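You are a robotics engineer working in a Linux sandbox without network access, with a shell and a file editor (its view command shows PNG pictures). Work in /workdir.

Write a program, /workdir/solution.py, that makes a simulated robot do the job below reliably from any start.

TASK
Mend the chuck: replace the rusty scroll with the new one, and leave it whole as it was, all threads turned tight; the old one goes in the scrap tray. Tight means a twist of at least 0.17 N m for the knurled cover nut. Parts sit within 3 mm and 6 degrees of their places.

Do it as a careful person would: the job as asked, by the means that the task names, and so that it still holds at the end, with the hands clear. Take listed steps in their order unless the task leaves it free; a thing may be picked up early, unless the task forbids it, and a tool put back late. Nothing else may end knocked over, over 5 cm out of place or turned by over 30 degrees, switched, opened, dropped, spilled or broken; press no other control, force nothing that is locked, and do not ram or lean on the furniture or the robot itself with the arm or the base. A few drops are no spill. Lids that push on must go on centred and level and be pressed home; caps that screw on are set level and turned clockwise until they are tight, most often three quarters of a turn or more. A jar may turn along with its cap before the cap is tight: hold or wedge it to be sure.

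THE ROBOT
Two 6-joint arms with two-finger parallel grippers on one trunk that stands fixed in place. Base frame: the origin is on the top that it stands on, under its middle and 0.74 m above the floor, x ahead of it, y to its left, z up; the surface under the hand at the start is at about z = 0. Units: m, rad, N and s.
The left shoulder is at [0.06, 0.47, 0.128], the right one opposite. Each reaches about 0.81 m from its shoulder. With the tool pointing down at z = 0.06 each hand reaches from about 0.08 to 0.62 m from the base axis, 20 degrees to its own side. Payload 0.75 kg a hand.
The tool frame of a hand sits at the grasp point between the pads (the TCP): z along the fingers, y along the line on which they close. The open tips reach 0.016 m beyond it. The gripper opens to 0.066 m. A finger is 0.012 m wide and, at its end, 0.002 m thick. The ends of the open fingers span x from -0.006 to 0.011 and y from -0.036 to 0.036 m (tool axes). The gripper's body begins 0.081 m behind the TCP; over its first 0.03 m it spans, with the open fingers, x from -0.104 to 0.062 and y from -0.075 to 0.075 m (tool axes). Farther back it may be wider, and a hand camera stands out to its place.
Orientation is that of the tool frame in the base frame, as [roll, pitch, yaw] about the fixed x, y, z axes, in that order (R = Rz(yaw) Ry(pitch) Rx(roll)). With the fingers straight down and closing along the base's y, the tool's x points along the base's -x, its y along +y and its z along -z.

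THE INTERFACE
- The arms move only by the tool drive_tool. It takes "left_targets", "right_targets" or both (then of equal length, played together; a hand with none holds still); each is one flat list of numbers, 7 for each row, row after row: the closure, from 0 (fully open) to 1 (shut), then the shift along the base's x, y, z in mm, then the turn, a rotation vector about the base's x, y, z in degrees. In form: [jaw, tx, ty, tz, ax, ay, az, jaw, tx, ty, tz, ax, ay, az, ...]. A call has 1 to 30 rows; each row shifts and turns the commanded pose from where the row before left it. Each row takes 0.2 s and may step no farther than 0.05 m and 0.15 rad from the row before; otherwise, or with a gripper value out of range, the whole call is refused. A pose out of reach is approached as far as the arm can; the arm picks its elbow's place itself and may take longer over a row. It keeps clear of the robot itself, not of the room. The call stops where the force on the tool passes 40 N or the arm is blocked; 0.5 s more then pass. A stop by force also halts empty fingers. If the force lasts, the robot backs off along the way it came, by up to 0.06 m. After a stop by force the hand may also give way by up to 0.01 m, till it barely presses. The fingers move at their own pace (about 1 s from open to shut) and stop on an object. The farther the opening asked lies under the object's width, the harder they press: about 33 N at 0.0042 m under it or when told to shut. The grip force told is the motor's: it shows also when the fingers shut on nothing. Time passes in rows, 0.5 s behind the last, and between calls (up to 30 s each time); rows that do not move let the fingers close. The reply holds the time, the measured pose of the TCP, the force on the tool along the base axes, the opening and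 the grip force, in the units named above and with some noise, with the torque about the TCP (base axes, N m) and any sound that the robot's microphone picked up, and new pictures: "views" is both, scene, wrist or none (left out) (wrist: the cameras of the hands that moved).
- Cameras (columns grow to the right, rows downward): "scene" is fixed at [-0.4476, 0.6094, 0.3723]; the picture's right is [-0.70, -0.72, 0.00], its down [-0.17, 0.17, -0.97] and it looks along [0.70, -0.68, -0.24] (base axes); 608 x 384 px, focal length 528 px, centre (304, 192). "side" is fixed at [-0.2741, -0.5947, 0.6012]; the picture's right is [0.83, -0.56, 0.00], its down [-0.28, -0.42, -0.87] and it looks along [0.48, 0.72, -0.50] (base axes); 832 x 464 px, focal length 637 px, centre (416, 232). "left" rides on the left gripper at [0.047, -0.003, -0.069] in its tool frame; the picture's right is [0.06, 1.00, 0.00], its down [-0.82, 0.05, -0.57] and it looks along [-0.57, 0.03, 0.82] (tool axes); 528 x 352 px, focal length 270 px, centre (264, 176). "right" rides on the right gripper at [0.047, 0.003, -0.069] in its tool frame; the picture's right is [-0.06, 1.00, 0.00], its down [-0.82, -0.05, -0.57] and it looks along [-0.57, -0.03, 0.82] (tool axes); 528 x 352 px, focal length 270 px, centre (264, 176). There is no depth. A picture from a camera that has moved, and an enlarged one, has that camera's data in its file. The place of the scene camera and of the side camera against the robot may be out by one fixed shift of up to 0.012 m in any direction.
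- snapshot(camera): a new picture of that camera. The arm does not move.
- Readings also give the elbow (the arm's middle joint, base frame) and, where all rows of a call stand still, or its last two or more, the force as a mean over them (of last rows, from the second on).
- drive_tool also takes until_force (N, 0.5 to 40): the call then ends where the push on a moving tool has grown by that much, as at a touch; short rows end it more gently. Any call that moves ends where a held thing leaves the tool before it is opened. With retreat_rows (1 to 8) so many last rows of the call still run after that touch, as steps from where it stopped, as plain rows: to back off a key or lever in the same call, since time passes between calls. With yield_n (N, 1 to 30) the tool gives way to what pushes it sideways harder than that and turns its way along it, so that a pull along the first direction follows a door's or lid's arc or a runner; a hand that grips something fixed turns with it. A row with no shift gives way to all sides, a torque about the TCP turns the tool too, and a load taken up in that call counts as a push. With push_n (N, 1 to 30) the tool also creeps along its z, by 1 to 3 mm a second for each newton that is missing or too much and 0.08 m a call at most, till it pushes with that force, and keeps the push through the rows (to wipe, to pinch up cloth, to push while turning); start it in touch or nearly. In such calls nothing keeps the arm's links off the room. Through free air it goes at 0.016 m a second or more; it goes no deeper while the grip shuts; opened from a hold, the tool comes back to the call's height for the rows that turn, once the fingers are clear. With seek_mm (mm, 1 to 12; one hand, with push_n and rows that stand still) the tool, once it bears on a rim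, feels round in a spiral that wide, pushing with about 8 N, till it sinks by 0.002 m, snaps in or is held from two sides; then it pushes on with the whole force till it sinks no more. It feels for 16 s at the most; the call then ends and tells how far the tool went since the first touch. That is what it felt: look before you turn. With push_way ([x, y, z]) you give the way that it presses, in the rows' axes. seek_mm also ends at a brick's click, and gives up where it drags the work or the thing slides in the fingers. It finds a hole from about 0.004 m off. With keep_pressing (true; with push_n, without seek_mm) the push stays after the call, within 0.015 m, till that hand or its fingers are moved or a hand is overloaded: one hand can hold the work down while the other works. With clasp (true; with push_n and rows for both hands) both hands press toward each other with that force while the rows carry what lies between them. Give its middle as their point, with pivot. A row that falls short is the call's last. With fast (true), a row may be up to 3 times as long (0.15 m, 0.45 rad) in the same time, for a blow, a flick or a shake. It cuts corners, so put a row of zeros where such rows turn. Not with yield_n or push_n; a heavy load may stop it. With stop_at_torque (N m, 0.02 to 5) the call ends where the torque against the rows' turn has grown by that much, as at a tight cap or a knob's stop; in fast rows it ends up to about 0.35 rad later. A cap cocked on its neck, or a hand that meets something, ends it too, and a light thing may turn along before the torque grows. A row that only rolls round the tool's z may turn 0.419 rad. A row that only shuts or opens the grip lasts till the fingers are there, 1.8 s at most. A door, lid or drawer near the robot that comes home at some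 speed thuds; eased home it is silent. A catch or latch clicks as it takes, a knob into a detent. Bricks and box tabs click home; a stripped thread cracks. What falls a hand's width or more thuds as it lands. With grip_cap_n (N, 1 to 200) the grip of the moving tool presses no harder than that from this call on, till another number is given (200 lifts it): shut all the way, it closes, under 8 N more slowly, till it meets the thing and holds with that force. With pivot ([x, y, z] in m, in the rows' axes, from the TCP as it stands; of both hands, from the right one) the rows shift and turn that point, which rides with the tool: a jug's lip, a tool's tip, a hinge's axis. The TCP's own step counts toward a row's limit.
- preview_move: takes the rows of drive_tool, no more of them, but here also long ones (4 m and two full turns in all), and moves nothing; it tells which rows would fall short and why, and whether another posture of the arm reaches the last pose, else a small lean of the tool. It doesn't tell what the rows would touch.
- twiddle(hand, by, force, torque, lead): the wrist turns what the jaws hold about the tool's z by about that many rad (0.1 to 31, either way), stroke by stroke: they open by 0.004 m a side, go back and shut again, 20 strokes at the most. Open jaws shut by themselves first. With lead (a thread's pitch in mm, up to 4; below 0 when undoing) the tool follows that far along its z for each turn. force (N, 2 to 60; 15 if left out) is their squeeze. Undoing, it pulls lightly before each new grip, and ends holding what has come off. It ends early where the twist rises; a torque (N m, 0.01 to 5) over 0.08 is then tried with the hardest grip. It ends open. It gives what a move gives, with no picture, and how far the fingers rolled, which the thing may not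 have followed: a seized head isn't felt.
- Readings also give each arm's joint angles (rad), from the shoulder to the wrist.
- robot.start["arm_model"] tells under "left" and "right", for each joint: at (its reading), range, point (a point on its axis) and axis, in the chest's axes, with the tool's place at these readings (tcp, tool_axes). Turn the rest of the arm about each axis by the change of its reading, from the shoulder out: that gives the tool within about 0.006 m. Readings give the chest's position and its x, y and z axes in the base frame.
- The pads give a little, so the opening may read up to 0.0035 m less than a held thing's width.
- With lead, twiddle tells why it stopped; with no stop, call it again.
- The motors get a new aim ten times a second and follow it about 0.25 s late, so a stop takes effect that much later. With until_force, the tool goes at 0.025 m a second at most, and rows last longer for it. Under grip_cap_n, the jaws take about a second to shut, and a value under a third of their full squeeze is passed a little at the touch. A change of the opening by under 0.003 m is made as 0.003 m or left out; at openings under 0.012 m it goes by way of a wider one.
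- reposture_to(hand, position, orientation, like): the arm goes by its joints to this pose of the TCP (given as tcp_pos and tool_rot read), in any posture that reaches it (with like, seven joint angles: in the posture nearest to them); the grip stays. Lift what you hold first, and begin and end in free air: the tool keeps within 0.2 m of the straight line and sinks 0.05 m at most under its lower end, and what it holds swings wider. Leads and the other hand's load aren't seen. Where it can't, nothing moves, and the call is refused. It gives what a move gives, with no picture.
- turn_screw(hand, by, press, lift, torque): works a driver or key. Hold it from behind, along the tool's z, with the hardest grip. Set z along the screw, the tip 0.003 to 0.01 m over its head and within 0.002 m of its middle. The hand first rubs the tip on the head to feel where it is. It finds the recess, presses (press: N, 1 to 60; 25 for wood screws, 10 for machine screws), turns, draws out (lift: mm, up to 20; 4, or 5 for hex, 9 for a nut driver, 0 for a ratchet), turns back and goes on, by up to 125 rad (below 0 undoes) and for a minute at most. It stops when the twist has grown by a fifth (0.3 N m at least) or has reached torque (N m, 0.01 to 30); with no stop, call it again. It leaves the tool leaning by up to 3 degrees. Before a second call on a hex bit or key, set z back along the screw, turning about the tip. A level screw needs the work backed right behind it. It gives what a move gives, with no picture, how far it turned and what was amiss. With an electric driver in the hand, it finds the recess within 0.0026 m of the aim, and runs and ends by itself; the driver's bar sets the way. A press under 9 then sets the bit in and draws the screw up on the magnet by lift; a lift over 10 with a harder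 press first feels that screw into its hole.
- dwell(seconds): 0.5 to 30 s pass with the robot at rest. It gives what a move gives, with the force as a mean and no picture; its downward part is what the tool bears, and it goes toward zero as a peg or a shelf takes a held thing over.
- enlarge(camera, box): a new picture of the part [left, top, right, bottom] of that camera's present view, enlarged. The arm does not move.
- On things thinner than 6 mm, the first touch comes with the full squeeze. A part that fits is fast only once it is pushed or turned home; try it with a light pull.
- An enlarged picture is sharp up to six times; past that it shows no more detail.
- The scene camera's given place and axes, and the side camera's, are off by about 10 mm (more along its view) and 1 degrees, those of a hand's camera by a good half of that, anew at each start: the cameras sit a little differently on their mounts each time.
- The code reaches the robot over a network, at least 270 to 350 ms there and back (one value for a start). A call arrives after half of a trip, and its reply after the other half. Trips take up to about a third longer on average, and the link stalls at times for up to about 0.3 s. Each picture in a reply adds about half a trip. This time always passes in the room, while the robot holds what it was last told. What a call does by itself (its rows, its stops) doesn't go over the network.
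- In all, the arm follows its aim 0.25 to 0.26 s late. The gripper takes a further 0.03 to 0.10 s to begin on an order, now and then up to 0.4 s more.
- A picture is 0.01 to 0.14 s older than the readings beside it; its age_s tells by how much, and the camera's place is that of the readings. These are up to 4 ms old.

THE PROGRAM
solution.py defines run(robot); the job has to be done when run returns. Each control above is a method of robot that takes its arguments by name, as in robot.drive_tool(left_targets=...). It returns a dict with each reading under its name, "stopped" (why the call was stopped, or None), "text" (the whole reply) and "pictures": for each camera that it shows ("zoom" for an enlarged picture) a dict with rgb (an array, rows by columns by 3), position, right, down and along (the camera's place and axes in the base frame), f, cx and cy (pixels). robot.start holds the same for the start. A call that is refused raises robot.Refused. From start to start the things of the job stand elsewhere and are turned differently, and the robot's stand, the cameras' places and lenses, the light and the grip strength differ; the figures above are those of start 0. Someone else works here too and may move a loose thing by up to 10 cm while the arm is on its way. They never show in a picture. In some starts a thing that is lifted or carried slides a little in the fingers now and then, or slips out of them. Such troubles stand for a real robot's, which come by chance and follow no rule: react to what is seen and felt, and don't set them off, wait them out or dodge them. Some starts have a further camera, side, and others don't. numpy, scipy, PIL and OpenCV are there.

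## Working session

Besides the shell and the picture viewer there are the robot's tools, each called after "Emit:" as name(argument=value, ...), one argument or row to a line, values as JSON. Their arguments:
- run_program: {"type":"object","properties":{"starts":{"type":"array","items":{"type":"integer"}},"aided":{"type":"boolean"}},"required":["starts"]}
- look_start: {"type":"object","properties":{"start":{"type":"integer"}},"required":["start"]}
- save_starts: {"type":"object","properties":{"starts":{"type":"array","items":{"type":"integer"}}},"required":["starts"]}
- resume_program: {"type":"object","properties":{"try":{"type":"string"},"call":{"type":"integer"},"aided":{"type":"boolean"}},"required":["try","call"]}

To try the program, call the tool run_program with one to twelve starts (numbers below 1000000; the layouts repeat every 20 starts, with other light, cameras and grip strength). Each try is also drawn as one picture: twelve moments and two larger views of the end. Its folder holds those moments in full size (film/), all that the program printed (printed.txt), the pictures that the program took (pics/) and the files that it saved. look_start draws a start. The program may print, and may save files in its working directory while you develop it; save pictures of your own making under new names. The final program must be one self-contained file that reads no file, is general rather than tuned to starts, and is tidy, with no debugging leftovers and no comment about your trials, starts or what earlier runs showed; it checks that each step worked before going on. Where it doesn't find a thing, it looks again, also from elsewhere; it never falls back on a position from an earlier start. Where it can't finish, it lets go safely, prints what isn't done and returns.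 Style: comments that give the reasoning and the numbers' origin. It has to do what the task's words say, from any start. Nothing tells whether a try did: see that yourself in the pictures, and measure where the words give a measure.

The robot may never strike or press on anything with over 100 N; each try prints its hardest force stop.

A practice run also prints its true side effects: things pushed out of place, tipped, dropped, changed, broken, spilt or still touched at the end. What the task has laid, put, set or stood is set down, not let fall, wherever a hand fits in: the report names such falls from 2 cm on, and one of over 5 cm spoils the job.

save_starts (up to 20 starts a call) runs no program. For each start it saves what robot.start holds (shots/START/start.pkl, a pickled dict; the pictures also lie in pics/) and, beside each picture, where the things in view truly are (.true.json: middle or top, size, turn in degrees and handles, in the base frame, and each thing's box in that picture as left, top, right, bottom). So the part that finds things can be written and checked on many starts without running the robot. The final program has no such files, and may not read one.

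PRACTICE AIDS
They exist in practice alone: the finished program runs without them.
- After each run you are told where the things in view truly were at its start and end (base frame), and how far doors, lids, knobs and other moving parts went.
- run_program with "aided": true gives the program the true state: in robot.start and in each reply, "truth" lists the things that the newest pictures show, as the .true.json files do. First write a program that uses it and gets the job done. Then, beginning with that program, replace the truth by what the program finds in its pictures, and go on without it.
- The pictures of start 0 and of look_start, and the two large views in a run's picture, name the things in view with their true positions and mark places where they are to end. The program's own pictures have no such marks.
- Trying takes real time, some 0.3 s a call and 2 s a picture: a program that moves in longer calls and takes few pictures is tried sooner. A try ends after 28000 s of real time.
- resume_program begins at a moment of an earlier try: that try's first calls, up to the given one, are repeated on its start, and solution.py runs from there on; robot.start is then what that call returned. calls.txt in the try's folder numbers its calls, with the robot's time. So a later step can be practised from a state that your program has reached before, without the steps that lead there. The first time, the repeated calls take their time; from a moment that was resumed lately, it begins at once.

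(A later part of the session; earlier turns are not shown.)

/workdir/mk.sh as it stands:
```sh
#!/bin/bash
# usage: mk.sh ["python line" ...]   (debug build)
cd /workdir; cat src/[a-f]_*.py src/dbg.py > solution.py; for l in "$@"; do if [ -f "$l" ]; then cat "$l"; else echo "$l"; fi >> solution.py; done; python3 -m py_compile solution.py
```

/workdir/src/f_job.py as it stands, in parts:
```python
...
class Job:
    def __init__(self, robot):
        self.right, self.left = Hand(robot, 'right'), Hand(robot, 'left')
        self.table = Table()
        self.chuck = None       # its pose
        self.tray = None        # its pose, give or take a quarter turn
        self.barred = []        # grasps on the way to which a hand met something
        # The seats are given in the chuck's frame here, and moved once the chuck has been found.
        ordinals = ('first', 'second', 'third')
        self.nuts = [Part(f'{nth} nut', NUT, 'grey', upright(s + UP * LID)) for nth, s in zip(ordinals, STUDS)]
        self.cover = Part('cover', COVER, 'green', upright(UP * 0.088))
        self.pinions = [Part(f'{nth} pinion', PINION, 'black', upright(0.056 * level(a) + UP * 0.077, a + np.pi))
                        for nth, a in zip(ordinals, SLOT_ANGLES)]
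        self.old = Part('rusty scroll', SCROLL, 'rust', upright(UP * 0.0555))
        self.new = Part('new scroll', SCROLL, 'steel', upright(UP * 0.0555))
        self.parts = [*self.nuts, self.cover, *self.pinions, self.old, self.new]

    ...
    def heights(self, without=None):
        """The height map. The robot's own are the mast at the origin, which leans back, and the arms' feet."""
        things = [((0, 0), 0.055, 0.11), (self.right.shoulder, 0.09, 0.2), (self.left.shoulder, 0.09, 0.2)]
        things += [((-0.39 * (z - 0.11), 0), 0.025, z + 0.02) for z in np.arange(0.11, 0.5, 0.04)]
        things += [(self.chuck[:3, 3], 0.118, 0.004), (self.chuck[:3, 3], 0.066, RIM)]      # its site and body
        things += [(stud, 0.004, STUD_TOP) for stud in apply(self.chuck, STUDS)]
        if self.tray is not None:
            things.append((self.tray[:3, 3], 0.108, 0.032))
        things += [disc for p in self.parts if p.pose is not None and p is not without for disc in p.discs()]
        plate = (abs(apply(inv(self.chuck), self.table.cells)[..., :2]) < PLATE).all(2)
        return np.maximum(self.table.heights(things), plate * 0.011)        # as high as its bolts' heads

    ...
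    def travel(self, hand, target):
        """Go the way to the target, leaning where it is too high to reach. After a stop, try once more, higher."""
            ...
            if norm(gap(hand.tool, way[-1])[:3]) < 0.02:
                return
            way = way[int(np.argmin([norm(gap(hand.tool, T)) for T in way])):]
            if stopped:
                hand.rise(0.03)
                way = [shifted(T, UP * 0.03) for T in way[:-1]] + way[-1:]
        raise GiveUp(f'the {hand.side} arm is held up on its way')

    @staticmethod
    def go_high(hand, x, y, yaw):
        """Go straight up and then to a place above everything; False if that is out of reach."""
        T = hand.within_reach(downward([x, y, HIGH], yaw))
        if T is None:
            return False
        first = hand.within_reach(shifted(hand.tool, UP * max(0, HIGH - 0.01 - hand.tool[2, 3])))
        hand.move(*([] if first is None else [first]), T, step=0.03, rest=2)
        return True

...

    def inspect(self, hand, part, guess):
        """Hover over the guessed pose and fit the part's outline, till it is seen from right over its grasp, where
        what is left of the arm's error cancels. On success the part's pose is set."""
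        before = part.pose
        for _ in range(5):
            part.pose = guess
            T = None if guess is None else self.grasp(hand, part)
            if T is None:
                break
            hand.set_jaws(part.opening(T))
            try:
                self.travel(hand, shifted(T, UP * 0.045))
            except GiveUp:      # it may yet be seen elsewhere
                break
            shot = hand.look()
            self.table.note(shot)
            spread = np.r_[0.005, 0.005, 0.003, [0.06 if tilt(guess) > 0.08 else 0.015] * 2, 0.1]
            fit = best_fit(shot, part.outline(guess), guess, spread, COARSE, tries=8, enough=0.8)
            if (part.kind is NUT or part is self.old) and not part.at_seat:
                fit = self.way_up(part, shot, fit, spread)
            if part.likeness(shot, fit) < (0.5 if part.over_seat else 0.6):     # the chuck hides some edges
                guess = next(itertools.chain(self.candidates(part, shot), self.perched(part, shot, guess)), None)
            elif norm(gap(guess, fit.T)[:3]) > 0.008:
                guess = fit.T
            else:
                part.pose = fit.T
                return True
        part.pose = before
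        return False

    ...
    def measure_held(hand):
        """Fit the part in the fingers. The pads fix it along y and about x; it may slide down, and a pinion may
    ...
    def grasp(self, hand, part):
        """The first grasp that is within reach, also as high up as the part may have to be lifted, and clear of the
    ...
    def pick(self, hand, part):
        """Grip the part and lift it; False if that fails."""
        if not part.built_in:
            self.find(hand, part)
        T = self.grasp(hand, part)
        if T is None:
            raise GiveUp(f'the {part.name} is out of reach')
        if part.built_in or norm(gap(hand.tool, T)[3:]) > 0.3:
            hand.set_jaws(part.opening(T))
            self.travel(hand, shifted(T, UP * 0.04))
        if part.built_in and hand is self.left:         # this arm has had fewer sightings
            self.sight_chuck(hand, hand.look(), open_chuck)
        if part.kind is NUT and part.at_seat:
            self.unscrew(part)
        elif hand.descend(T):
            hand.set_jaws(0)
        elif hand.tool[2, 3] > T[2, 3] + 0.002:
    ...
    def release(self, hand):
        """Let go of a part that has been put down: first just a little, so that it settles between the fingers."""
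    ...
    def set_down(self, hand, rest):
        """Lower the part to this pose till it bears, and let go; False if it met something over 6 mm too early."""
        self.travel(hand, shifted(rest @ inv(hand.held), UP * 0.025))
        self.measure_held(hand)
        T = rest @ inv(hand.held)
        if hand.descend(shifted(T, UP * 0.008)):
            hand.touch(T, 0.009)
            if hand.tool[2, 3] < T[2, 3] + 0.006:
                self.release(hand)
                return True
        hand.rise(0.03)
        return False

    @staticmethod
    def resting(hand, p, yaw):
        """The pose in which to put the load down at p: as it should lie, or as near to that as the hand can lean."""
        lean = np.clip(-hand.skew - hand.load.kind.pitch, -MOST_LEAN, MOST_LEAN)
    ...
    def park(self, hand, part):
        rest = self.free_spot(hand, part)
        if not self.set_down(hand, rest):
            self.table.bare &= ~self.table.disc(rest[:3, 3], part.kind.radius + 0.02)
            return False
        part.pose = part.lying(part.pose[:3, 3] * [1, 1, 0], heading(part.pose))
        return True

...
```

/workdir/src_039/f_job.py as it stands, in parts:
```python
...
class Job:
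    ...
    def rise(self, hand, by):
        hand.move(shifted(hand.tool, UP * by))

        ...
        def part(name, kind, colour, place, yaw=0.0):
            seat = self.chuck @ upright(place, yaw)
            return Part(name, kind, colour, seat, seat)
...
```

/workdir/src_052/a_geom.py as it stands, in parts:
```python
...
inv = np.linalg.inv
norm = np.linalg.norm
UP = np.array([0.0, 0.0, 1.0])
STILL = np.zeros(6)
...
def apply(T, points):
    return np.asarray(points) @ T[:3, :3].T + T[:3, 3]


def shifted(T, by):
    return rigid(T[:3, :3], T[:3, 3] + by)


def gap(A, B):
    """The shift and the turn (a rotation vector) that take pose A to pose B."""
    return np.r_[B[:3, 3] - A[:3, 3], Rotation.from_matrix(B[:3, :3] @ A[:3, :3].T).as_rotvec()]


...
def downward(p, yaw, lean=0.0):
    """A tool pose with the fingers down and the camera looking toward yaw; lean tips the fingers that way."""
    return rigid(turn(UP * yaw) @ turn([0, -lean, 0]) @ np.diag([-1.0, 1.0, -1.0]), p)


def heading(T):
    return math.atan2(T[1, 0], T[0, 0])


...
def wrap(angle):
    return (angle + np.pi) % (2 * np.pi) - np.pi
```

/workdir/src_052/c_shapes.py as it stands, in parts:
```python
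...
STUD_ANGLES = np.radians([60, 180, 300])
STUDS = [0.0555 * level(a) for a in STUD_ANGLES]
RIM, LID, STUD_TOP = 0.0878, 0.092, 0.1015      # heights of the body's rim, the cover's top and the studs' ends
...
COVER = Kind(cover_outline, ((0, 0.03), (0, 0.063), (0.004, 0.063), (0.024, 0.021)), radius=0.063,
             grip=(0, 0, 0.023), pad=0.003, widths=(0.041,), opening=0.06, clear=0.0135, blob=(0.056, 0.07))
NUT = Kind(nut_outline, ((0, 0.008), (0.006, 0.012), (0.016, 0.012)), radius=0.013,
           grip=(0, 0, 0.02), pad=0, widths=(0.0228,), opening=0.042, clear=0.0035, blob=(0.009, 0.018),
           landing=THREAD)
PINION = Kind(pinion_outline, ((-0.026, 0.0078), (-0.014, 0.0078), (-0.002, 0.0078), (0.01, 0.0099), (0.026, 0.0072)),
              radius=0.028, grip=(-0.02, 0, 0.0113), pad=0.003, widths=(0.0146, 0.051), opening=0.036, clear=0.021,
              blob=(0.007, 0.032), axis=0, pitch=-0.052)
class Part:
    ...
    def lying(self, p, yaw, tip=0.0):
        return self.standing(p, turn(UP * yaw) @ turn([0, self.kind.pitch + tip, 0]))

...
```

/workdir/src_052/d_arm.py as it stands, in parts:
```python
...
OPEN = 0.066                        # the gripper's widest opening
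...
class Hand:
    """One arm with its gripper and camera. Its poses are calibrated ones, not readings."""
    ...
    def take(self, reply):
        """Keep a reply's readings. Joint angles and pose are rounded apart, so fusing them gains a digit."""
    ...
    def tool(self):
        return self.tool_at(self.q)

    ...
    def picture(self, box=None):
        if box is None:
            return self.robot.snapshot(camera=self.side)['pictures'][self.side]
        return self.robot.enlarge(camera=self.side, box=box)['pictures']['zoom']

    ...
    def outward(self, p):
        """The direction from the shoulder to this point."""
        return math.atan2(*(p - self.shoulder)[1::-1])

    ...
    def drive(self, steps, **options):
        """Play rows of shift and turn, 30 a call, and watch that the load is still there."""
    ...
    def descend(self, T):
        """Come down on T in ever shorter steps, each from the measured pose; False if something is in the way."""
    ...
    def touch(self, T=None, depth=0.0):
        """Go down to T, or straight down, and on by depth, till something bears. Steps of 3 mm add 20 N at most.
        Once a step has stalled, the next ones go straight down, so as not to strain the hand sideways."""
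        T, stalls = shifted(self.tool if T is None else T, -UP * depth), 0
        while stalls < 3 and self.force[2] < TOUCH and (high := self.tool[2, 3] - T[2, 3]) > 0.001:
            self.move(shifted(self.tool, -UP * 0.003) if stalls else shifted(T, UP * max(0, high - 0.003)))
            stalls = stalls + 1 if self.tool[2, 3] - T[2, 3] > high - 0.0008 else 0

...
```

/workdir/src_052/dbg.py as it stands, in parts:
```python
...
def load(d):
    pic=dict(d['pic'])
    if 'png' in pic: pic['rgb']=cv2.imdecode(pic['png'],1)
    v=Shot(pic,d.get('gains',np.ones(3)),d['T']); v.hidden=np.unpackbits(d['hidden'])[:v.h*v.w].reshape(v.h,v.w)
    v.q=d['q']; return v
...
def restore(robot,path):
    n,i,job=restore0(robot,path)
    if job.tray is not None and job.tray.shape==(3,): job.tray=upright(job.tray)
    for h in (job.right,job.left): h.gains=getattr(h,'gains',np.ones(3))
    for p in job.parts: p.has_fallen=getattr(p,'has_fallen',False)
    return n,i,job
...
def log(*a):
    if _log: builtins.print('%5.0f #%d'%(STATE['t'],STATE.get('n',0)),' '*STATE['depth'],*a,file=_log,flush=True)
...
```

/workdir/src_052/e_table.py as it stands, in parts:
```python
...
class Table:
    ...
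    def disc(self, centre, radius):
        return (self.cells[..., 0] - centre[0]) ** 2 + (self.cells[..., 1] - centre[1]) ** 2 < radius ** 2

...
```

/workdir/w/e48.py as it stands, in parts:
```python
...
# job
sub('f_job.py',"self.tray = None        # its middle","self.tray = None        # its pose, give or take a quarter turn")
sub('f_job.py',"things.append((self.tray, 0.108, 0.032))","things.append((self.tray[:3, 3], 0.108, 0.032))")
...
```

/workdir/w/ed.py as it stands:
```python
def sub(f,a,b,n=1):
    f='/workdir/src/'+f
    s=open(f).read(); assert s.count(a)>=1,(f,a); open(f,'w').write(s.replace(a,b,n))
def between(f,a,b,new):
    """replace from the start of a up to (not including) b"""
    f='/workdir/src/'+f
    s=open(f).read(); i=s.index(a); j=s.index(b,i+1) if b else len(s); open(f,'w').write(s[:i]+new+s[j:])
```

```bash
cd /workdir && python3 - <<'EOF'
exec(open('w/ed.py').read())
between('f_job.py',"        if hand.descend(shifted(T, UP * 0.008)):\n","    @staticmethod\n    def resting",
'''        hand.descend(shifted(T, UP * 0.008))
        hand.touch(T, 0.009)
        if hand.tool[2, 3] > T[2, 3] + 0.006:       # it may only have slid down in the fingers
            self.measure_held(hand)
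        if (hand.tool @ hand.held)[2, 3] > rest[2, 3] + 0.006:
            hand.rise(0.03)
            return False
        self.release(hand)
        return True

''')
sub('f_job.py',"            self.table.bare &= ~self.table.disc(rest[:3, 3], part.kind.radius + 0.02)\n",
"            self.bumps.append((rest[:3, 3], part.kind.radius, 0.032))       # as high as the loose things are\n")
sub('f_job.py',"        self.barred = []        # grasps on the way to which a hand met something\n",
"        self.barred = []        # grasps on the way to which a hand met something\n        self.bumps = []         # discs of the height map where a load met something on what had been bare table\n")
sub('f_job.py',"        things += [(stud, 0.004, STUD_TOP) for stud in apply(self.chuck, STUDS)]\n",
"        things += [(stud, 0.004, STUD_TOP) for stud in apply(self.chuck, STUDS)] + self.bumps\n")
sub('f_job.py',"""                self.travel(hand, shifted(T, UP * 0.045))
            except GiveUp:""","""                self.hover(hand, T)
            except GiveUp:""")
sub('f_job.py',"""    def inspect(self, hand, part, guess):""",
'''    def hover(self, hand, T):
        """Go over the grasp T to look at it. Where the neighbours keep the hand high, it stands back along
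        its fingers, as from right above a leant hand would have the part outside its picture."""
        self.travel(hand, shifted(T, UP * 0.045))
        high = hand.tool[2, 3] - T[2, 3]
        if high > 0.07:
            self.travel(hand, shifted(T, T[:3, 2] * high / T[2, 2]))

    def inspect(self, hand, part, guess):''')
sub('f_job.py',"""        if part.built_in or norm(gap(hand.tool, T)[3:]) > 0.3:
""","""        miss = gap(hand.tool, T)
        if part.built_in or norm(miss[:2]) > 0.015 or norm(miss[3:]) > 0.3:
""")
sub('dbg.py',"    for h in (job.right,job.left): h.gains","    job.bumps=getattr(job,'bumps',[])\n    for h in (job.right,job.left): h.gains")
EOF
diff src_052/f_job.py src/f_job.py; sed -n 712,722p runs/055_start823/calls.txt | cut -c1-200
cat > w/x_823.py <<'EOF'
RESUME='055_start823/cp_8.pkl'; LAST=8
_restore=restore
def restore(robot,path):
    n,i,job=_restore(robot,path)
    for h in (job.right,job.left): h.take(robot.start)
    h=job.right; h.closure=1-0.036/OPEN; p=job.pinions[2]
    p.pose=p.lying(np.array([0.1858,-0.1079,0]),rad(-50)); p.has_fallen=True
    return 714,i,job
EOF
./mk.sh w/x_823.py
```

```text
24a25
>         self.bumps = []         # discs of the height map where a load met something on what had been bare table
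53c54
<         things += [(stud, 0.004, STUD_TOP) for stud in apply(self.chuck, STUDS)]
---
>         things += [(stud, 0.004, STUD_TOP) for stud in apply(self.chuck, STUDS)] + self.bumps
298a300,307
>     def hover(self, hand, T):
>         """Go over the grasp T to look at it. Where the neighbours keep the hand high, it stands back along
>         its fingers, as from right above a leant hand would have the part outside its picture."""
>         self.travel(hand, shifted(T, UP * 0.045))
>         high = hand.tool[2, 3] - T[2, 3]
>         if high > 0.07:
>             self.travel(hand, shifted(T, T[:3, 2] * high / T[2, 2]))
> 
310c319
<                 self.travel(hand, shifted(T, UP * 0.045))
---
>                 self.hover(hand, T)
468c477,478
<         if part.built_in or norm(gap(hand.tool, T)[3:]) > 0.3:
---
>         miss = gap(hand.tool, T)
>         if part.built_in or norm(miss[:2]) > 0.015 or norm(miss[3:]) > 0.3:
526,532c536,544
<         if hand.descend(shifted(T, UP * 0.008)):
<             hand.touch(T, 0.009)
<             if hand.tool[2, 3] < T[2, 3] + 0.006:
<                 self.release(hand)
<                 return True
<         hand.rise(0.03)
<         return False
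---
>         hand.descend(shifted(T, UP * 0.008))
>         hand.touch(T, 0.009)
>         if hand.tool[2, 3] > T[2, 3] + 0.006:       # it may only have slid down in the fingers
>             self.measure_held(hand)
>         if (hand.tool @ hand.held)[2, 3] > rest[2, 3] + 0.006:
>             hand.rise(0.03)
>             return False
>         self.release(hand)
>         return True
584c596
<             self.table.bare &= ~self.table.disc(rest[:3, 3], part.kind.radius + 0.02)
---
>             self.bumps.append((rest[:3, 3], part.kind.radius, 0.032))       # as high as the loose things are
712 1215.5 s drive_tool
713 1218.3 s drive_tool
714 1218.6 s snapshot
715 1220.4 s drive_tool
716 1221.4 s drive_tool
717 1222.5 s drive_tool
718 1223.5 s drive_tool
719 1224.5 s drive_tool
720 1226.8 s drive_tool
721 1228.0 s drive_tool
722 1229.9 s drive_tool
```

Emit:
resume_program(
  try="055_start823",
  call=714,
  aided=true,
)

```text
start 823: the program ran to its end; ended at 1596 s after 173 calls; force stops 1, the hardest at 47 N; side effects: none; picture: runs/056_start823/film.png
truly, at the start (base frame, m): new scroll middle [0.22, -0.183, 0.016], turned -11.0 degrees; green back cover middle [0.17, 0.0, 0.1], turned -90.0 degrees; bevel pinion middle [0.226, 0.0, 0.077], turned 89.0 degrees; bevel pinion middle [0.142, 0.049, 0.077], turned -150.0 degrees; bevel pinion middle [0.142, -0.049, 0.077], turned 151.0 degrees; knurled cover nut middle [0.198, -0.048, 0.1], turned -90.0 degrees; knurled cover nut middle [0.198, 0.048, 0.1], turned -90.0 degrees; knurled cover nut middle [0.114, 0.0, 0.1], turned -90.0 degrees; scrap top [0.2, 0.28, 0.004], turned -90.0 degrees; leaflet middle [0.428, 0.113, 0.133], turned -95.0 degrees; scrap tray middle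 [0.2, 0.28, 0.016], turned -90.0 degrees; box of nitrile gloves middle [0.53, 0.48, 0.033], turned -85.0 degrees
truly, at the end (base frame, m): new scroll middle [0.22, -0.183, 0.016], turned -11.0 degrees; green back cover middle [0.358, -0.214, 0.012], turned -166.0 degrees; bevel pinion middle [0.275, -0.309, 0.009], turned 92.0 degrees; bevel pinion middle [0.081, -0.236, 0.009], turned -141.0 degrees; bevel pinion middle [0.184, -0.109, 0.009], turned 50.0 degrees; knurled cover nut middle [0.133, -0.2, 0.008], turned 18.0 degrees; knurled cover nut middle [0.125, -0.145, 0.008], turned 159.0 degrees; knurled cover nut middle [0.07, -0.168, 0.012], turned 111.0 degrees; rusty scroll middle [0.17, 0.0, 0.071], turned -90.0 degrees; scrap top [0.2, 0.28, 0.004], turned -90.0 degrees; scrap tray middle [0.2, 0.28, 0.016], turned -90.0 degrees; leaflet middle [0.428, 0.113, 0.133], turned -95.0 degrees; lid middle [0.55, -0.56, 0.153], turned -90.0 degrees; box of nitrile gloves middle [0.53, 0.48, 0.033], turned -85.0 degrees; penetrating oil can middle [0.55, -0.56, 0.081], turned -90.0 degrees
GIVEUP in 8 take off the third pinion : the third pinion would not go to its place
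```

```bash
cd /workdir && cut -c1-170 runs/056_start823/log.txt
```

```text
    0 #0  == 8 take off the third pinion cp call 714
 1222 #717   inspect third pinion ok pic0 s0.92/91 [185.9 -107.7 8.5 y-50 t3.2] true [ 184 -109    9] y50 t93 d[ 0.1  0.2 -0.6]
 1228 #722   descend FAIL e[ 0.7 -0.5  6.4  0.1  0.2  0. ] F[ -1.5 -10.4  18.7]
 1228 #722  pick FAIL w0.0348 g0
 1245 #729   inspect third pinion ok pic1 s0.91/67 [185.4 -107.0 7.7 y-50 t3.1] true [ 184 -109    9] y50 t93 d[-0.5  0.7 -0.9]
 1256 #736   descend FAIL e[-0.9  0.2  9.7  0.7  0.5 -0.1] F[ -3.1 -14.1  27.4]
 1256 #736  pick FAIL w0.0336 g0
 1271 #742   inspect third pinion ok pic2 s0.84/91 [188.7 -107.6 7.0 y-51 t3.2] true [ 184 -109    9] y50 t93 d[ 3.3 -0.6 -0.7]
 1282 #749   descend FAIL e[-0.4  1.7 10.7  0.9 -0.8  0.1] F[ -8.4 -18.1  33.1]
 1282 #749  pick FAIL w0.0640 g0
 1293 #754   inspect third pinion ok pic3 s0.93/90 [186.1 -107.6 8.6 y-50 t3.3] true [ 184 -109    9] y50 t93 d[-2.6  0.   1.6]
 1317 #763   descend FAIL e[-0.9  0.6  8.6  0.8 -0.3 -0.2] F[ -5.1 -11.7  21. ]
 1317 #763  pick FAIL w0.0650 g0
 1337 #770   inspect third pinion ok pic4 s0.96/90 [185.9 -107.8 8.5 y-50 t3.4] true [ 184 -109    9] y50 t93 d[-0.2 -0.2 -0.1]
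 1344 #775   descend FAIL e[-0.5 -0.7  6.3  0.1  0.1 -0. ] F[ -1.5 -11.2  18.1]
 1344 #775  pick FAIL w0.0350 g0
 1360 #782   inspect third pinion ok pic5 s0.89/61 [184.9 -106.0 6.6 y-50 t3.4] true [ 184 -109    9] y50 t93 d[-1.1  1.8 -1.9]
 1370 #789   descend FAIL e[-0.7  0.9 10.6  0.4  0.3 -0.1] F[ -3.8 -13.6  27.2]
 1370 #789  pick FAIL w0.0336 g0
 1386 #795   inspect third pinion ok pic6 s0.87/92 [189.0 -107.3 6.7 y-51 t3.4] true [ 184 -109    9] y50 t93 d[ 4.1 -1.3  0.1]
 1396 #801   descend FAIL e[-0.6  1.1 11.2  0.5 -0.6  0.2] F[-3.8 -8.  16.9]
 1396 #801  pick FAIL w0.0648 g0
 1407 #806   inspect third pinion ok pic7 s0.94/90 [186.0 -107.9 8.5 y-50 t3.6] true [ 184 -109    9] y50 t93 d[-3.  -0.5  1.8]
 1431 #815   descend FAIL e[-0.5  0.8  8.9  0.8 -0.6 -0.2] F[ -4.8 -14.7  25.1]
 1431 #815  pick FAIL w0.0644 g0
 1452 #822   inspect third pinion ok pic8 s0.90/90 [186.0 -107.7 8.5 y-50 t3.7] true [ 184 -109    9] y50 t93 d[0.  0.2 0. ]
 1458 #827   descend FAIL e[ 1.1  1.1  7.4  0.4  0.  -0.2] F[-1.  -6.8 16.7]
 1458 #827  pick FAIL w0.0352 g0
 1475 #834   inspect third pinion ok pic9 s0.94/65 [185.4 -107.1 7.4 y-50 t3.7] true [ 184 -109    9] y50 t93 d[-0.6  0.6 -1.1]
 1486 #841   descend FAIL e[-0.1  0.3 10.   0.8  0.4  0.2] F[ -2.  -15.7  30.4]
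 1486 #841  pick FAIL w0.0332 g0
 1502 #847   inspect third pinion ok pic10 s0.79/92 [188.7 -107.3 6.7 y-51 t3.7] true [ 184 -109    9] y50 t93 d[ 3.2 -0.2 -0.7]
 1512 #853   descend FAIL e[-0.6 -0.4 11.4  0.2 -0.2  0.1] F[ -3.9 -15.9  16.9]
 1512 #853  pick FAIL w0.0648 g0
 1525 #859   inspect third pinion ok pic11 s0.93/61 [185.9 -108.3 5.5 y-50 t3.7] true [ 184 -109    9] y50 t93 d[-2.8 -1.  -1.2]
 1537 #865   descend FAIL e[-0.5  1.1 12.1  0.9 -0.3  0.1] F[ -5.  -11.7  22.4]
 1537 #865  pick FAIL w0.0648 g0
 1557 #872   inspect third pinion ok pic12 s0.88/91 [186.1 -107.9 8.6 y-50 t3.9] true [ 184 -109    9] y50 t93 d[0.3 0.4 3.1]
 1572 #876   descend FAIL e[ 6.1 -1.7 49.1  1.3 -0.7 -0.6] F[ -2.8 -16.4  29.7]
 1572 #876  pick FAIL w0.0338 g0
 1584 #882   inspect third pinion ok pic13 s0.93/92 [186.3 -108.5 7.2 y-50 t4.0] true [ 184 -109    9] y50 t93 d[ 0.1 -0.6 -1.4]
 1587 #883    STOP stopped in row 5 (right hand): the force on the tool passed its limit at 47 N (the readings are from after the
 1587 #883   descend FAIL e[ 0.1  4.4 64.3  2.4 -0.4  0.2] F[ 0.4 -2.  -0.1]
 1587 #883  pick FAIL w0.0656 g0
 1589 #885  GIVEUP in 8 take off the third pinion : the third pinion would not go to its place
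```

```bash
cd /workdir && python3 - <<'EOF'
exec(open('w/ed.py').read())
between('f_job.py',"        if k is PINION:\n            yaws = [0, 0.1","    def grasp(self, hand, part):",
'''        leans = (0, 0.25, -0.25, 0.5, -0.5) if k in (NUT, PINION) else (0,)
        if k is PINION:         # by its tail, else by its middle or, with the hand a quarter turn off, by its two ends
            ways = [(False, yaw) for yaw in (0, 0.1, -0.1, 0.2, -0.2)]
            ways += [(True, yaw) for yaw in (0, np.pi / 2, -np.pi / 2, np.pi)] + [(False, np.pi)]
            return [pose @ part.grasp(yaw, lean, midway) for lean in leans for midway, yaw in ways]
        if k is COVER:          # toward a stud's hole, so that the camera sees how the cover is turned
            to_seat = heading(part.seat) - hand.outward(part.seat[:3, 3])
            yaws = sorted(STUD_ANGLES, key=lambda a: abs(wrap(to_seat + a)))
        else:
            yaws = outward - heading(pose) + around
        return [pose @ part.grasp(yaw, lean) for lean in leans for yaw in yaws]

''')
between('c_shapes.py',"    def grasp(self, yaw, lean=0.0):","        return shifted(T, -self.kind.pad",
'''    def grasp(self, yaw, lean=0.0, midway=False):
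        """The tool's pose in the part's frame, at its grip or else midway, leant about the pads (10 mm further)."""
        T = downward(np.multiply(self.kind.grip, UP if midway else 1) - UP * 0.01, yaw, lean)
''')
EOF
./mk.sh w/x_823.py; cat src/[a-f]_*.py > w/clean.py; python3 w/lint.py w/clean.py
```

```text
unused globals {'run'}
unused members {'__init__'}
unknown attrs {('table', 'mean')}
unused locals toppled_scroll_outline {'eye'}
unused locals nut_outline {'eye'}
unused locals grasps {'self'}
long [] 1792
```

Emit:
resume_program(
  try="055_start823",
  call=714,
  aided=true,
)

```text
start 823: the program ran to its end; ended at 1280 s after 38 calls; force stops 0; side effects: none; picture: runs/057_start823/film.png
truly, at the start (base frame, m): new scroll middle [0.22, -0.183, 0.016], turned -11.0 degrees; green back cover middle [0.17, 0.0, 0.1], turned -90.0 degrees; bevel pinion middle [0.226, 0.0, 0.077], turned 89.0 degrees; bevel pinion middle [0.142, 0.049, 0.077], turned -150.0 degrees; bevel pinion middle [0.142, -0.049, 0.077], turned 151.0 degrees; knurled cover nut middle [0.198, -0.048, 0.1], turned -90.0 degrees; knurled cover nut middle [0.198, 0.048, 0.1], turned -90.0 degrees; knurled cover nut middle [0.114, 0.0, 0.1], turned -90.0 degrees; scrap top [0.2, 0.28, 0.004], turned -90.0 degrees; leaflet middle [0.428, 0.113, 0.133], turned -95.0 degrees; scrap tray middle [0.2, 0.28, 0.016], turned -90.0 degrees; box of nitrile gloves middle [0.53, 0.48, 0.033], turned -85.0 degrees
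truly, at the end (base frame, m): new scroll middle [0.22, -0.183, 0.016], turned -11.0 degrees; green back cover middle [0.358, -0.214, 0.012], turned -166.0 degrees; bevel pinion middle [0.275, -0.309, 0.009], turned 92.0 degrees; bevel pinion middle [0.081, -0.236, 0.009], turned -141.0 degrees; bevel pinion middle [0.163, -0.271, 0.009], turned 38.0 degrees; knurled cover nut middle [0.133, -0.2, 0.008], turned 18.0 degrees; knurled cover nut middle [0.125, -0.145, 0.008], turned 159.0 degrees; knurled cover nut middle [0.07, -0.168, 0.012], turned 111.0 degrees; rusty scroll middle [0.17, 0.0, 0.071], turned -90.0 degrees; scrap top [0.2, 0.28, 0.004], turned -90.0 degrees; scrap tray middle [0.2, 0.28, 0.016], turned -90.0 degrees; leaflet middle [0.428, 0.113, 0.133], turned -95.0 degrees; lid middle [0.55, -0.56, 0.153], turned -90.0 degrees; box of nitrile gloves middle [0.53, 0.48, 0.033], turned -85.0 degrees; penetrating oil can middle [0.55, -0.56, 0.081], turned -90.0 degrees
DONE 63s real, 2 cpu
```

```bash
cd /workdir && cut -c1-170 runs/057_start823/log.txt; cat > w/x_826.py <<'EOF'
RESUME='055_start826/cp_5.pkl'; LAST=6
X={'slid':False,'bump':False}
_move=Hand.move
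def move(self,*t,**o):
    r=_move(self,*t,**o)
    if self.load and self.load.kind is COVER and not X['slid']:
        low=apply(self.tool@self.held,COVER.hull)[:,2].min()
        if low<0.016:
            X['slid']=True; log('INJECT slide',low)
            j=max(0,1-(self.width+0.008)/0.066)
            self.take(self.robot.drive_tool(**{self.side+'_targets':[j,0,0,0,0,0,0]*5}))
            self.drive([STILL]*2)
    return r
Hand.move=move
_sd=Job.set_down
def sd(self,hand,rest):
    if hand.load.kind is PINION and not X['bump']:
        X['bump']=True; log('INJECT bump'); self.travel(hand, shifted(rest @ inv(hand.held), UP * 0.025)); hand.rise(0.03); return False
    return _sd(self,hand,rest)
Job.set_down=sd
EOF
./mk.sh w/x_826.py
```

```text
    0 #0  == 8 take off the third pinion cp call 714
 1230 #718   inspect third pinion ok pic0 s0.87/85 [185.9 -107.6 7.8 y-50 t3.2] true [ 184 -109    9] y50 t93 d[ 0.1  0.3 -1.4]
 1248 #734    measure_held pic0 s0.87/85 rel [ 3.1  0.  10.7] -14.2 [186.8 -107.2 30.4 y-51 t3.4] true [ 184 -109    9] y50 t93
 1248 #734  free_spot [168.0 -272.0 10.2 y-61 t3.0]
 1252 #735   measure_held pic0 s0.87/85 rel [ 3.1  0.  10.7] -14.2 [169.7 -268.5 40.6 y-61 t3.5] true [  81 -236    9] y-141 t93
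 1262 #744   touch e[ 0.5  1.7 -1.4] F[-1.6 -1.3 13.4]
 1269 #749   release strain [ 0.  0.  2. -2. -4.  4.] relax [ 0.1  0.4 -0.1] open [ 0.4 -0.3  0. ]
 1280 #752  DONE 63s real, 2 cpu
```

Emit:
resume_program(
  try="055_start826",
  call=411,
  aided=true,
)

```text
start 826: the program ran to its end; ended at 821 s after 72 calls; force stops 0; side effects: none; picture: runs/058_start826/film.png
truly, at the start (base frame, m): new scroll middle [0.197, -0.258, 0.016], turned -77.0 degrees; green back cover middle [0.17, -0.05, 0.1], turned -90.0 degrees; bevel pinion middle [0.226, -0.05, 0.077], turned 89.0 degrees; bevel pinion middle [0.142, -0.001, 0.077], turned -150.0 degrees; bevel pinion middle [0.142, -0.099, 0.077], turned 151.0 degrees; knurled cover nut middle [0.198, -0.098, 0.1], turned -90.0 degrees; knurled cover nut middle [0.198, -0.002, 0.1], turned -90.0 degrees; knurled cover nut middle [0.115, -0.05, 0.1], turned -90.0 degrees; scrap top [0.2, 0.23, 0.004], turned -90.0 degrees; leaflet middle [0.457, -0.157, 0.133], turned -109.0 degrees; scrap tray middle [0.2, 0.23, 0.016], turned -90.0 degrees
truly, at the end (base frame, m): new scroll middle [0.197, -0.258, 0.016], turned -77.0 degrees; green back cover middle [0.06, -0.259, 0.012], turned -58.0 degrees; bevel pinion middle [0.277, -0.431, 0.009], turned -11.0 degrees; bevel pinion middle [0.142, -0.001, 0.077], turned -150.0 degrees; bevel pinion middle [0.142, -0.099, 0.077], turned 151.0 degrees; knurled cover nut middle [0.256, -0.175, 0.008], turned -9.0 degrees; knurled cover nut middle [0.315, -0.096, 0.008], turned -128.0 degrees; knurled cover nut middle [0.057, -0.15, 0.008], turned 86.0 degrees; rusty scroll middle [0.17, -0.05, 0.071], turned -90.0 degrees; scrap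 top [0.2, 0.23, 0.004], turned -90.0 degrees; scrap tray middle [0.2, 0.23, 0.016], turned -90.0 degrees; box of nitrile gloves middle [0.53, 0.43, 0.033], turned -85.0 degrees; leaflet middle [0.457, -0.157, 0.133], turned -109.0 degrees; lid middle [0.55, -0.61, 0.153], turned -90.0 degrees; penetrating oil can middle [0.55, -0.61, 0.081], turned -90.0 degrees
DONE 116s real, 4 cpu
```

```bash
cd /workdir && cut -c1-170 runs/058_start826/log.txt; cat src/[a-f]_*.py > solution.py; python3 -m py_compile solution.py; cp solution.py solution_059.py; rm -rf src_059; cp -r src src_059; md5sum solution.py
```

```text
    0 #0  == 5 take off the cover cp call 411
  736 #428    measure_held pic0 s0.93/154 rel [ 2.8 -0.  21.7] 0.0 [149.7 -48.0 123.4 y3 t0.2] true [170 -51 135] y-90 t0
  736 #428  free_spot [48.0 -256.0 0.0 y33 t0.0]
  743 #430   measure_held pic1 s0.92/154 rel [ 2.8 -0.  21.7] 0.0 [47.1 -252.9 35.7 y33 t1.3] true [  60 -252   47] y-59 t1
  746 #433    INJECT slide 0.014075436373366694
  752 #437   descend FAIL e[-0.9  2.1  3.3  0.2  0.1 -0.3] F[-2.8 -7.4 23.2]
  752 #437   touch e[-0.9  2.1 11.3] F[-2.8 -7.4 23.2]
  752 #438   measure_held pic2 s0.97/156 rel [ 3.6 -0.  31.9] -0.1 [47.0 -254.6 1.1 y34 t0.1] true [  59 -254   12] y-58 t0
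  760 #443   release strain [ -5.  36.  12.  -9. -44.   1.] relax [ 0.3 -4.1  1.2] open [-0.4  0.6  2.1]
  760 #443  == 6 take off the first pinion cp call 443
  786 #464    measure_held pic3 s0.71/55 rel [-17.9   0.2  11.8] -0.3 [205.5 -43.7 118.5 y-178 t0.0] true [226 -49 119] y91 t90
  786 #464  free_spot [240.0 -344.0 9.2 y92 t3.0]
  786 #464   INJECT bump
  795 #466  set_down FAIL
  795 #466  free_spot [272.0 -424.0 9.2 y70 t3.0]
  798 #468   measure_held pic4 s0.91/54 rel [-17.8   0.1  11.5] -0.4 [275.3 -423.5 39.7 y70 t3.5] true [ 280 -432   39] y31 t94
  807 #476   touch e[ 0.5  0.1 -0.4] F[-3.8 -0.4 13.6]
  814 #481   release strain [ 0.  3.  0. -2.  4.  1.] relax [0.4 0.1 0. ] open [0.8 0.  0.2]
  821 #483  DONE 116s real, 4 cpu
2e94b855d9fe597566ab3755fff545e1  solution.py
```

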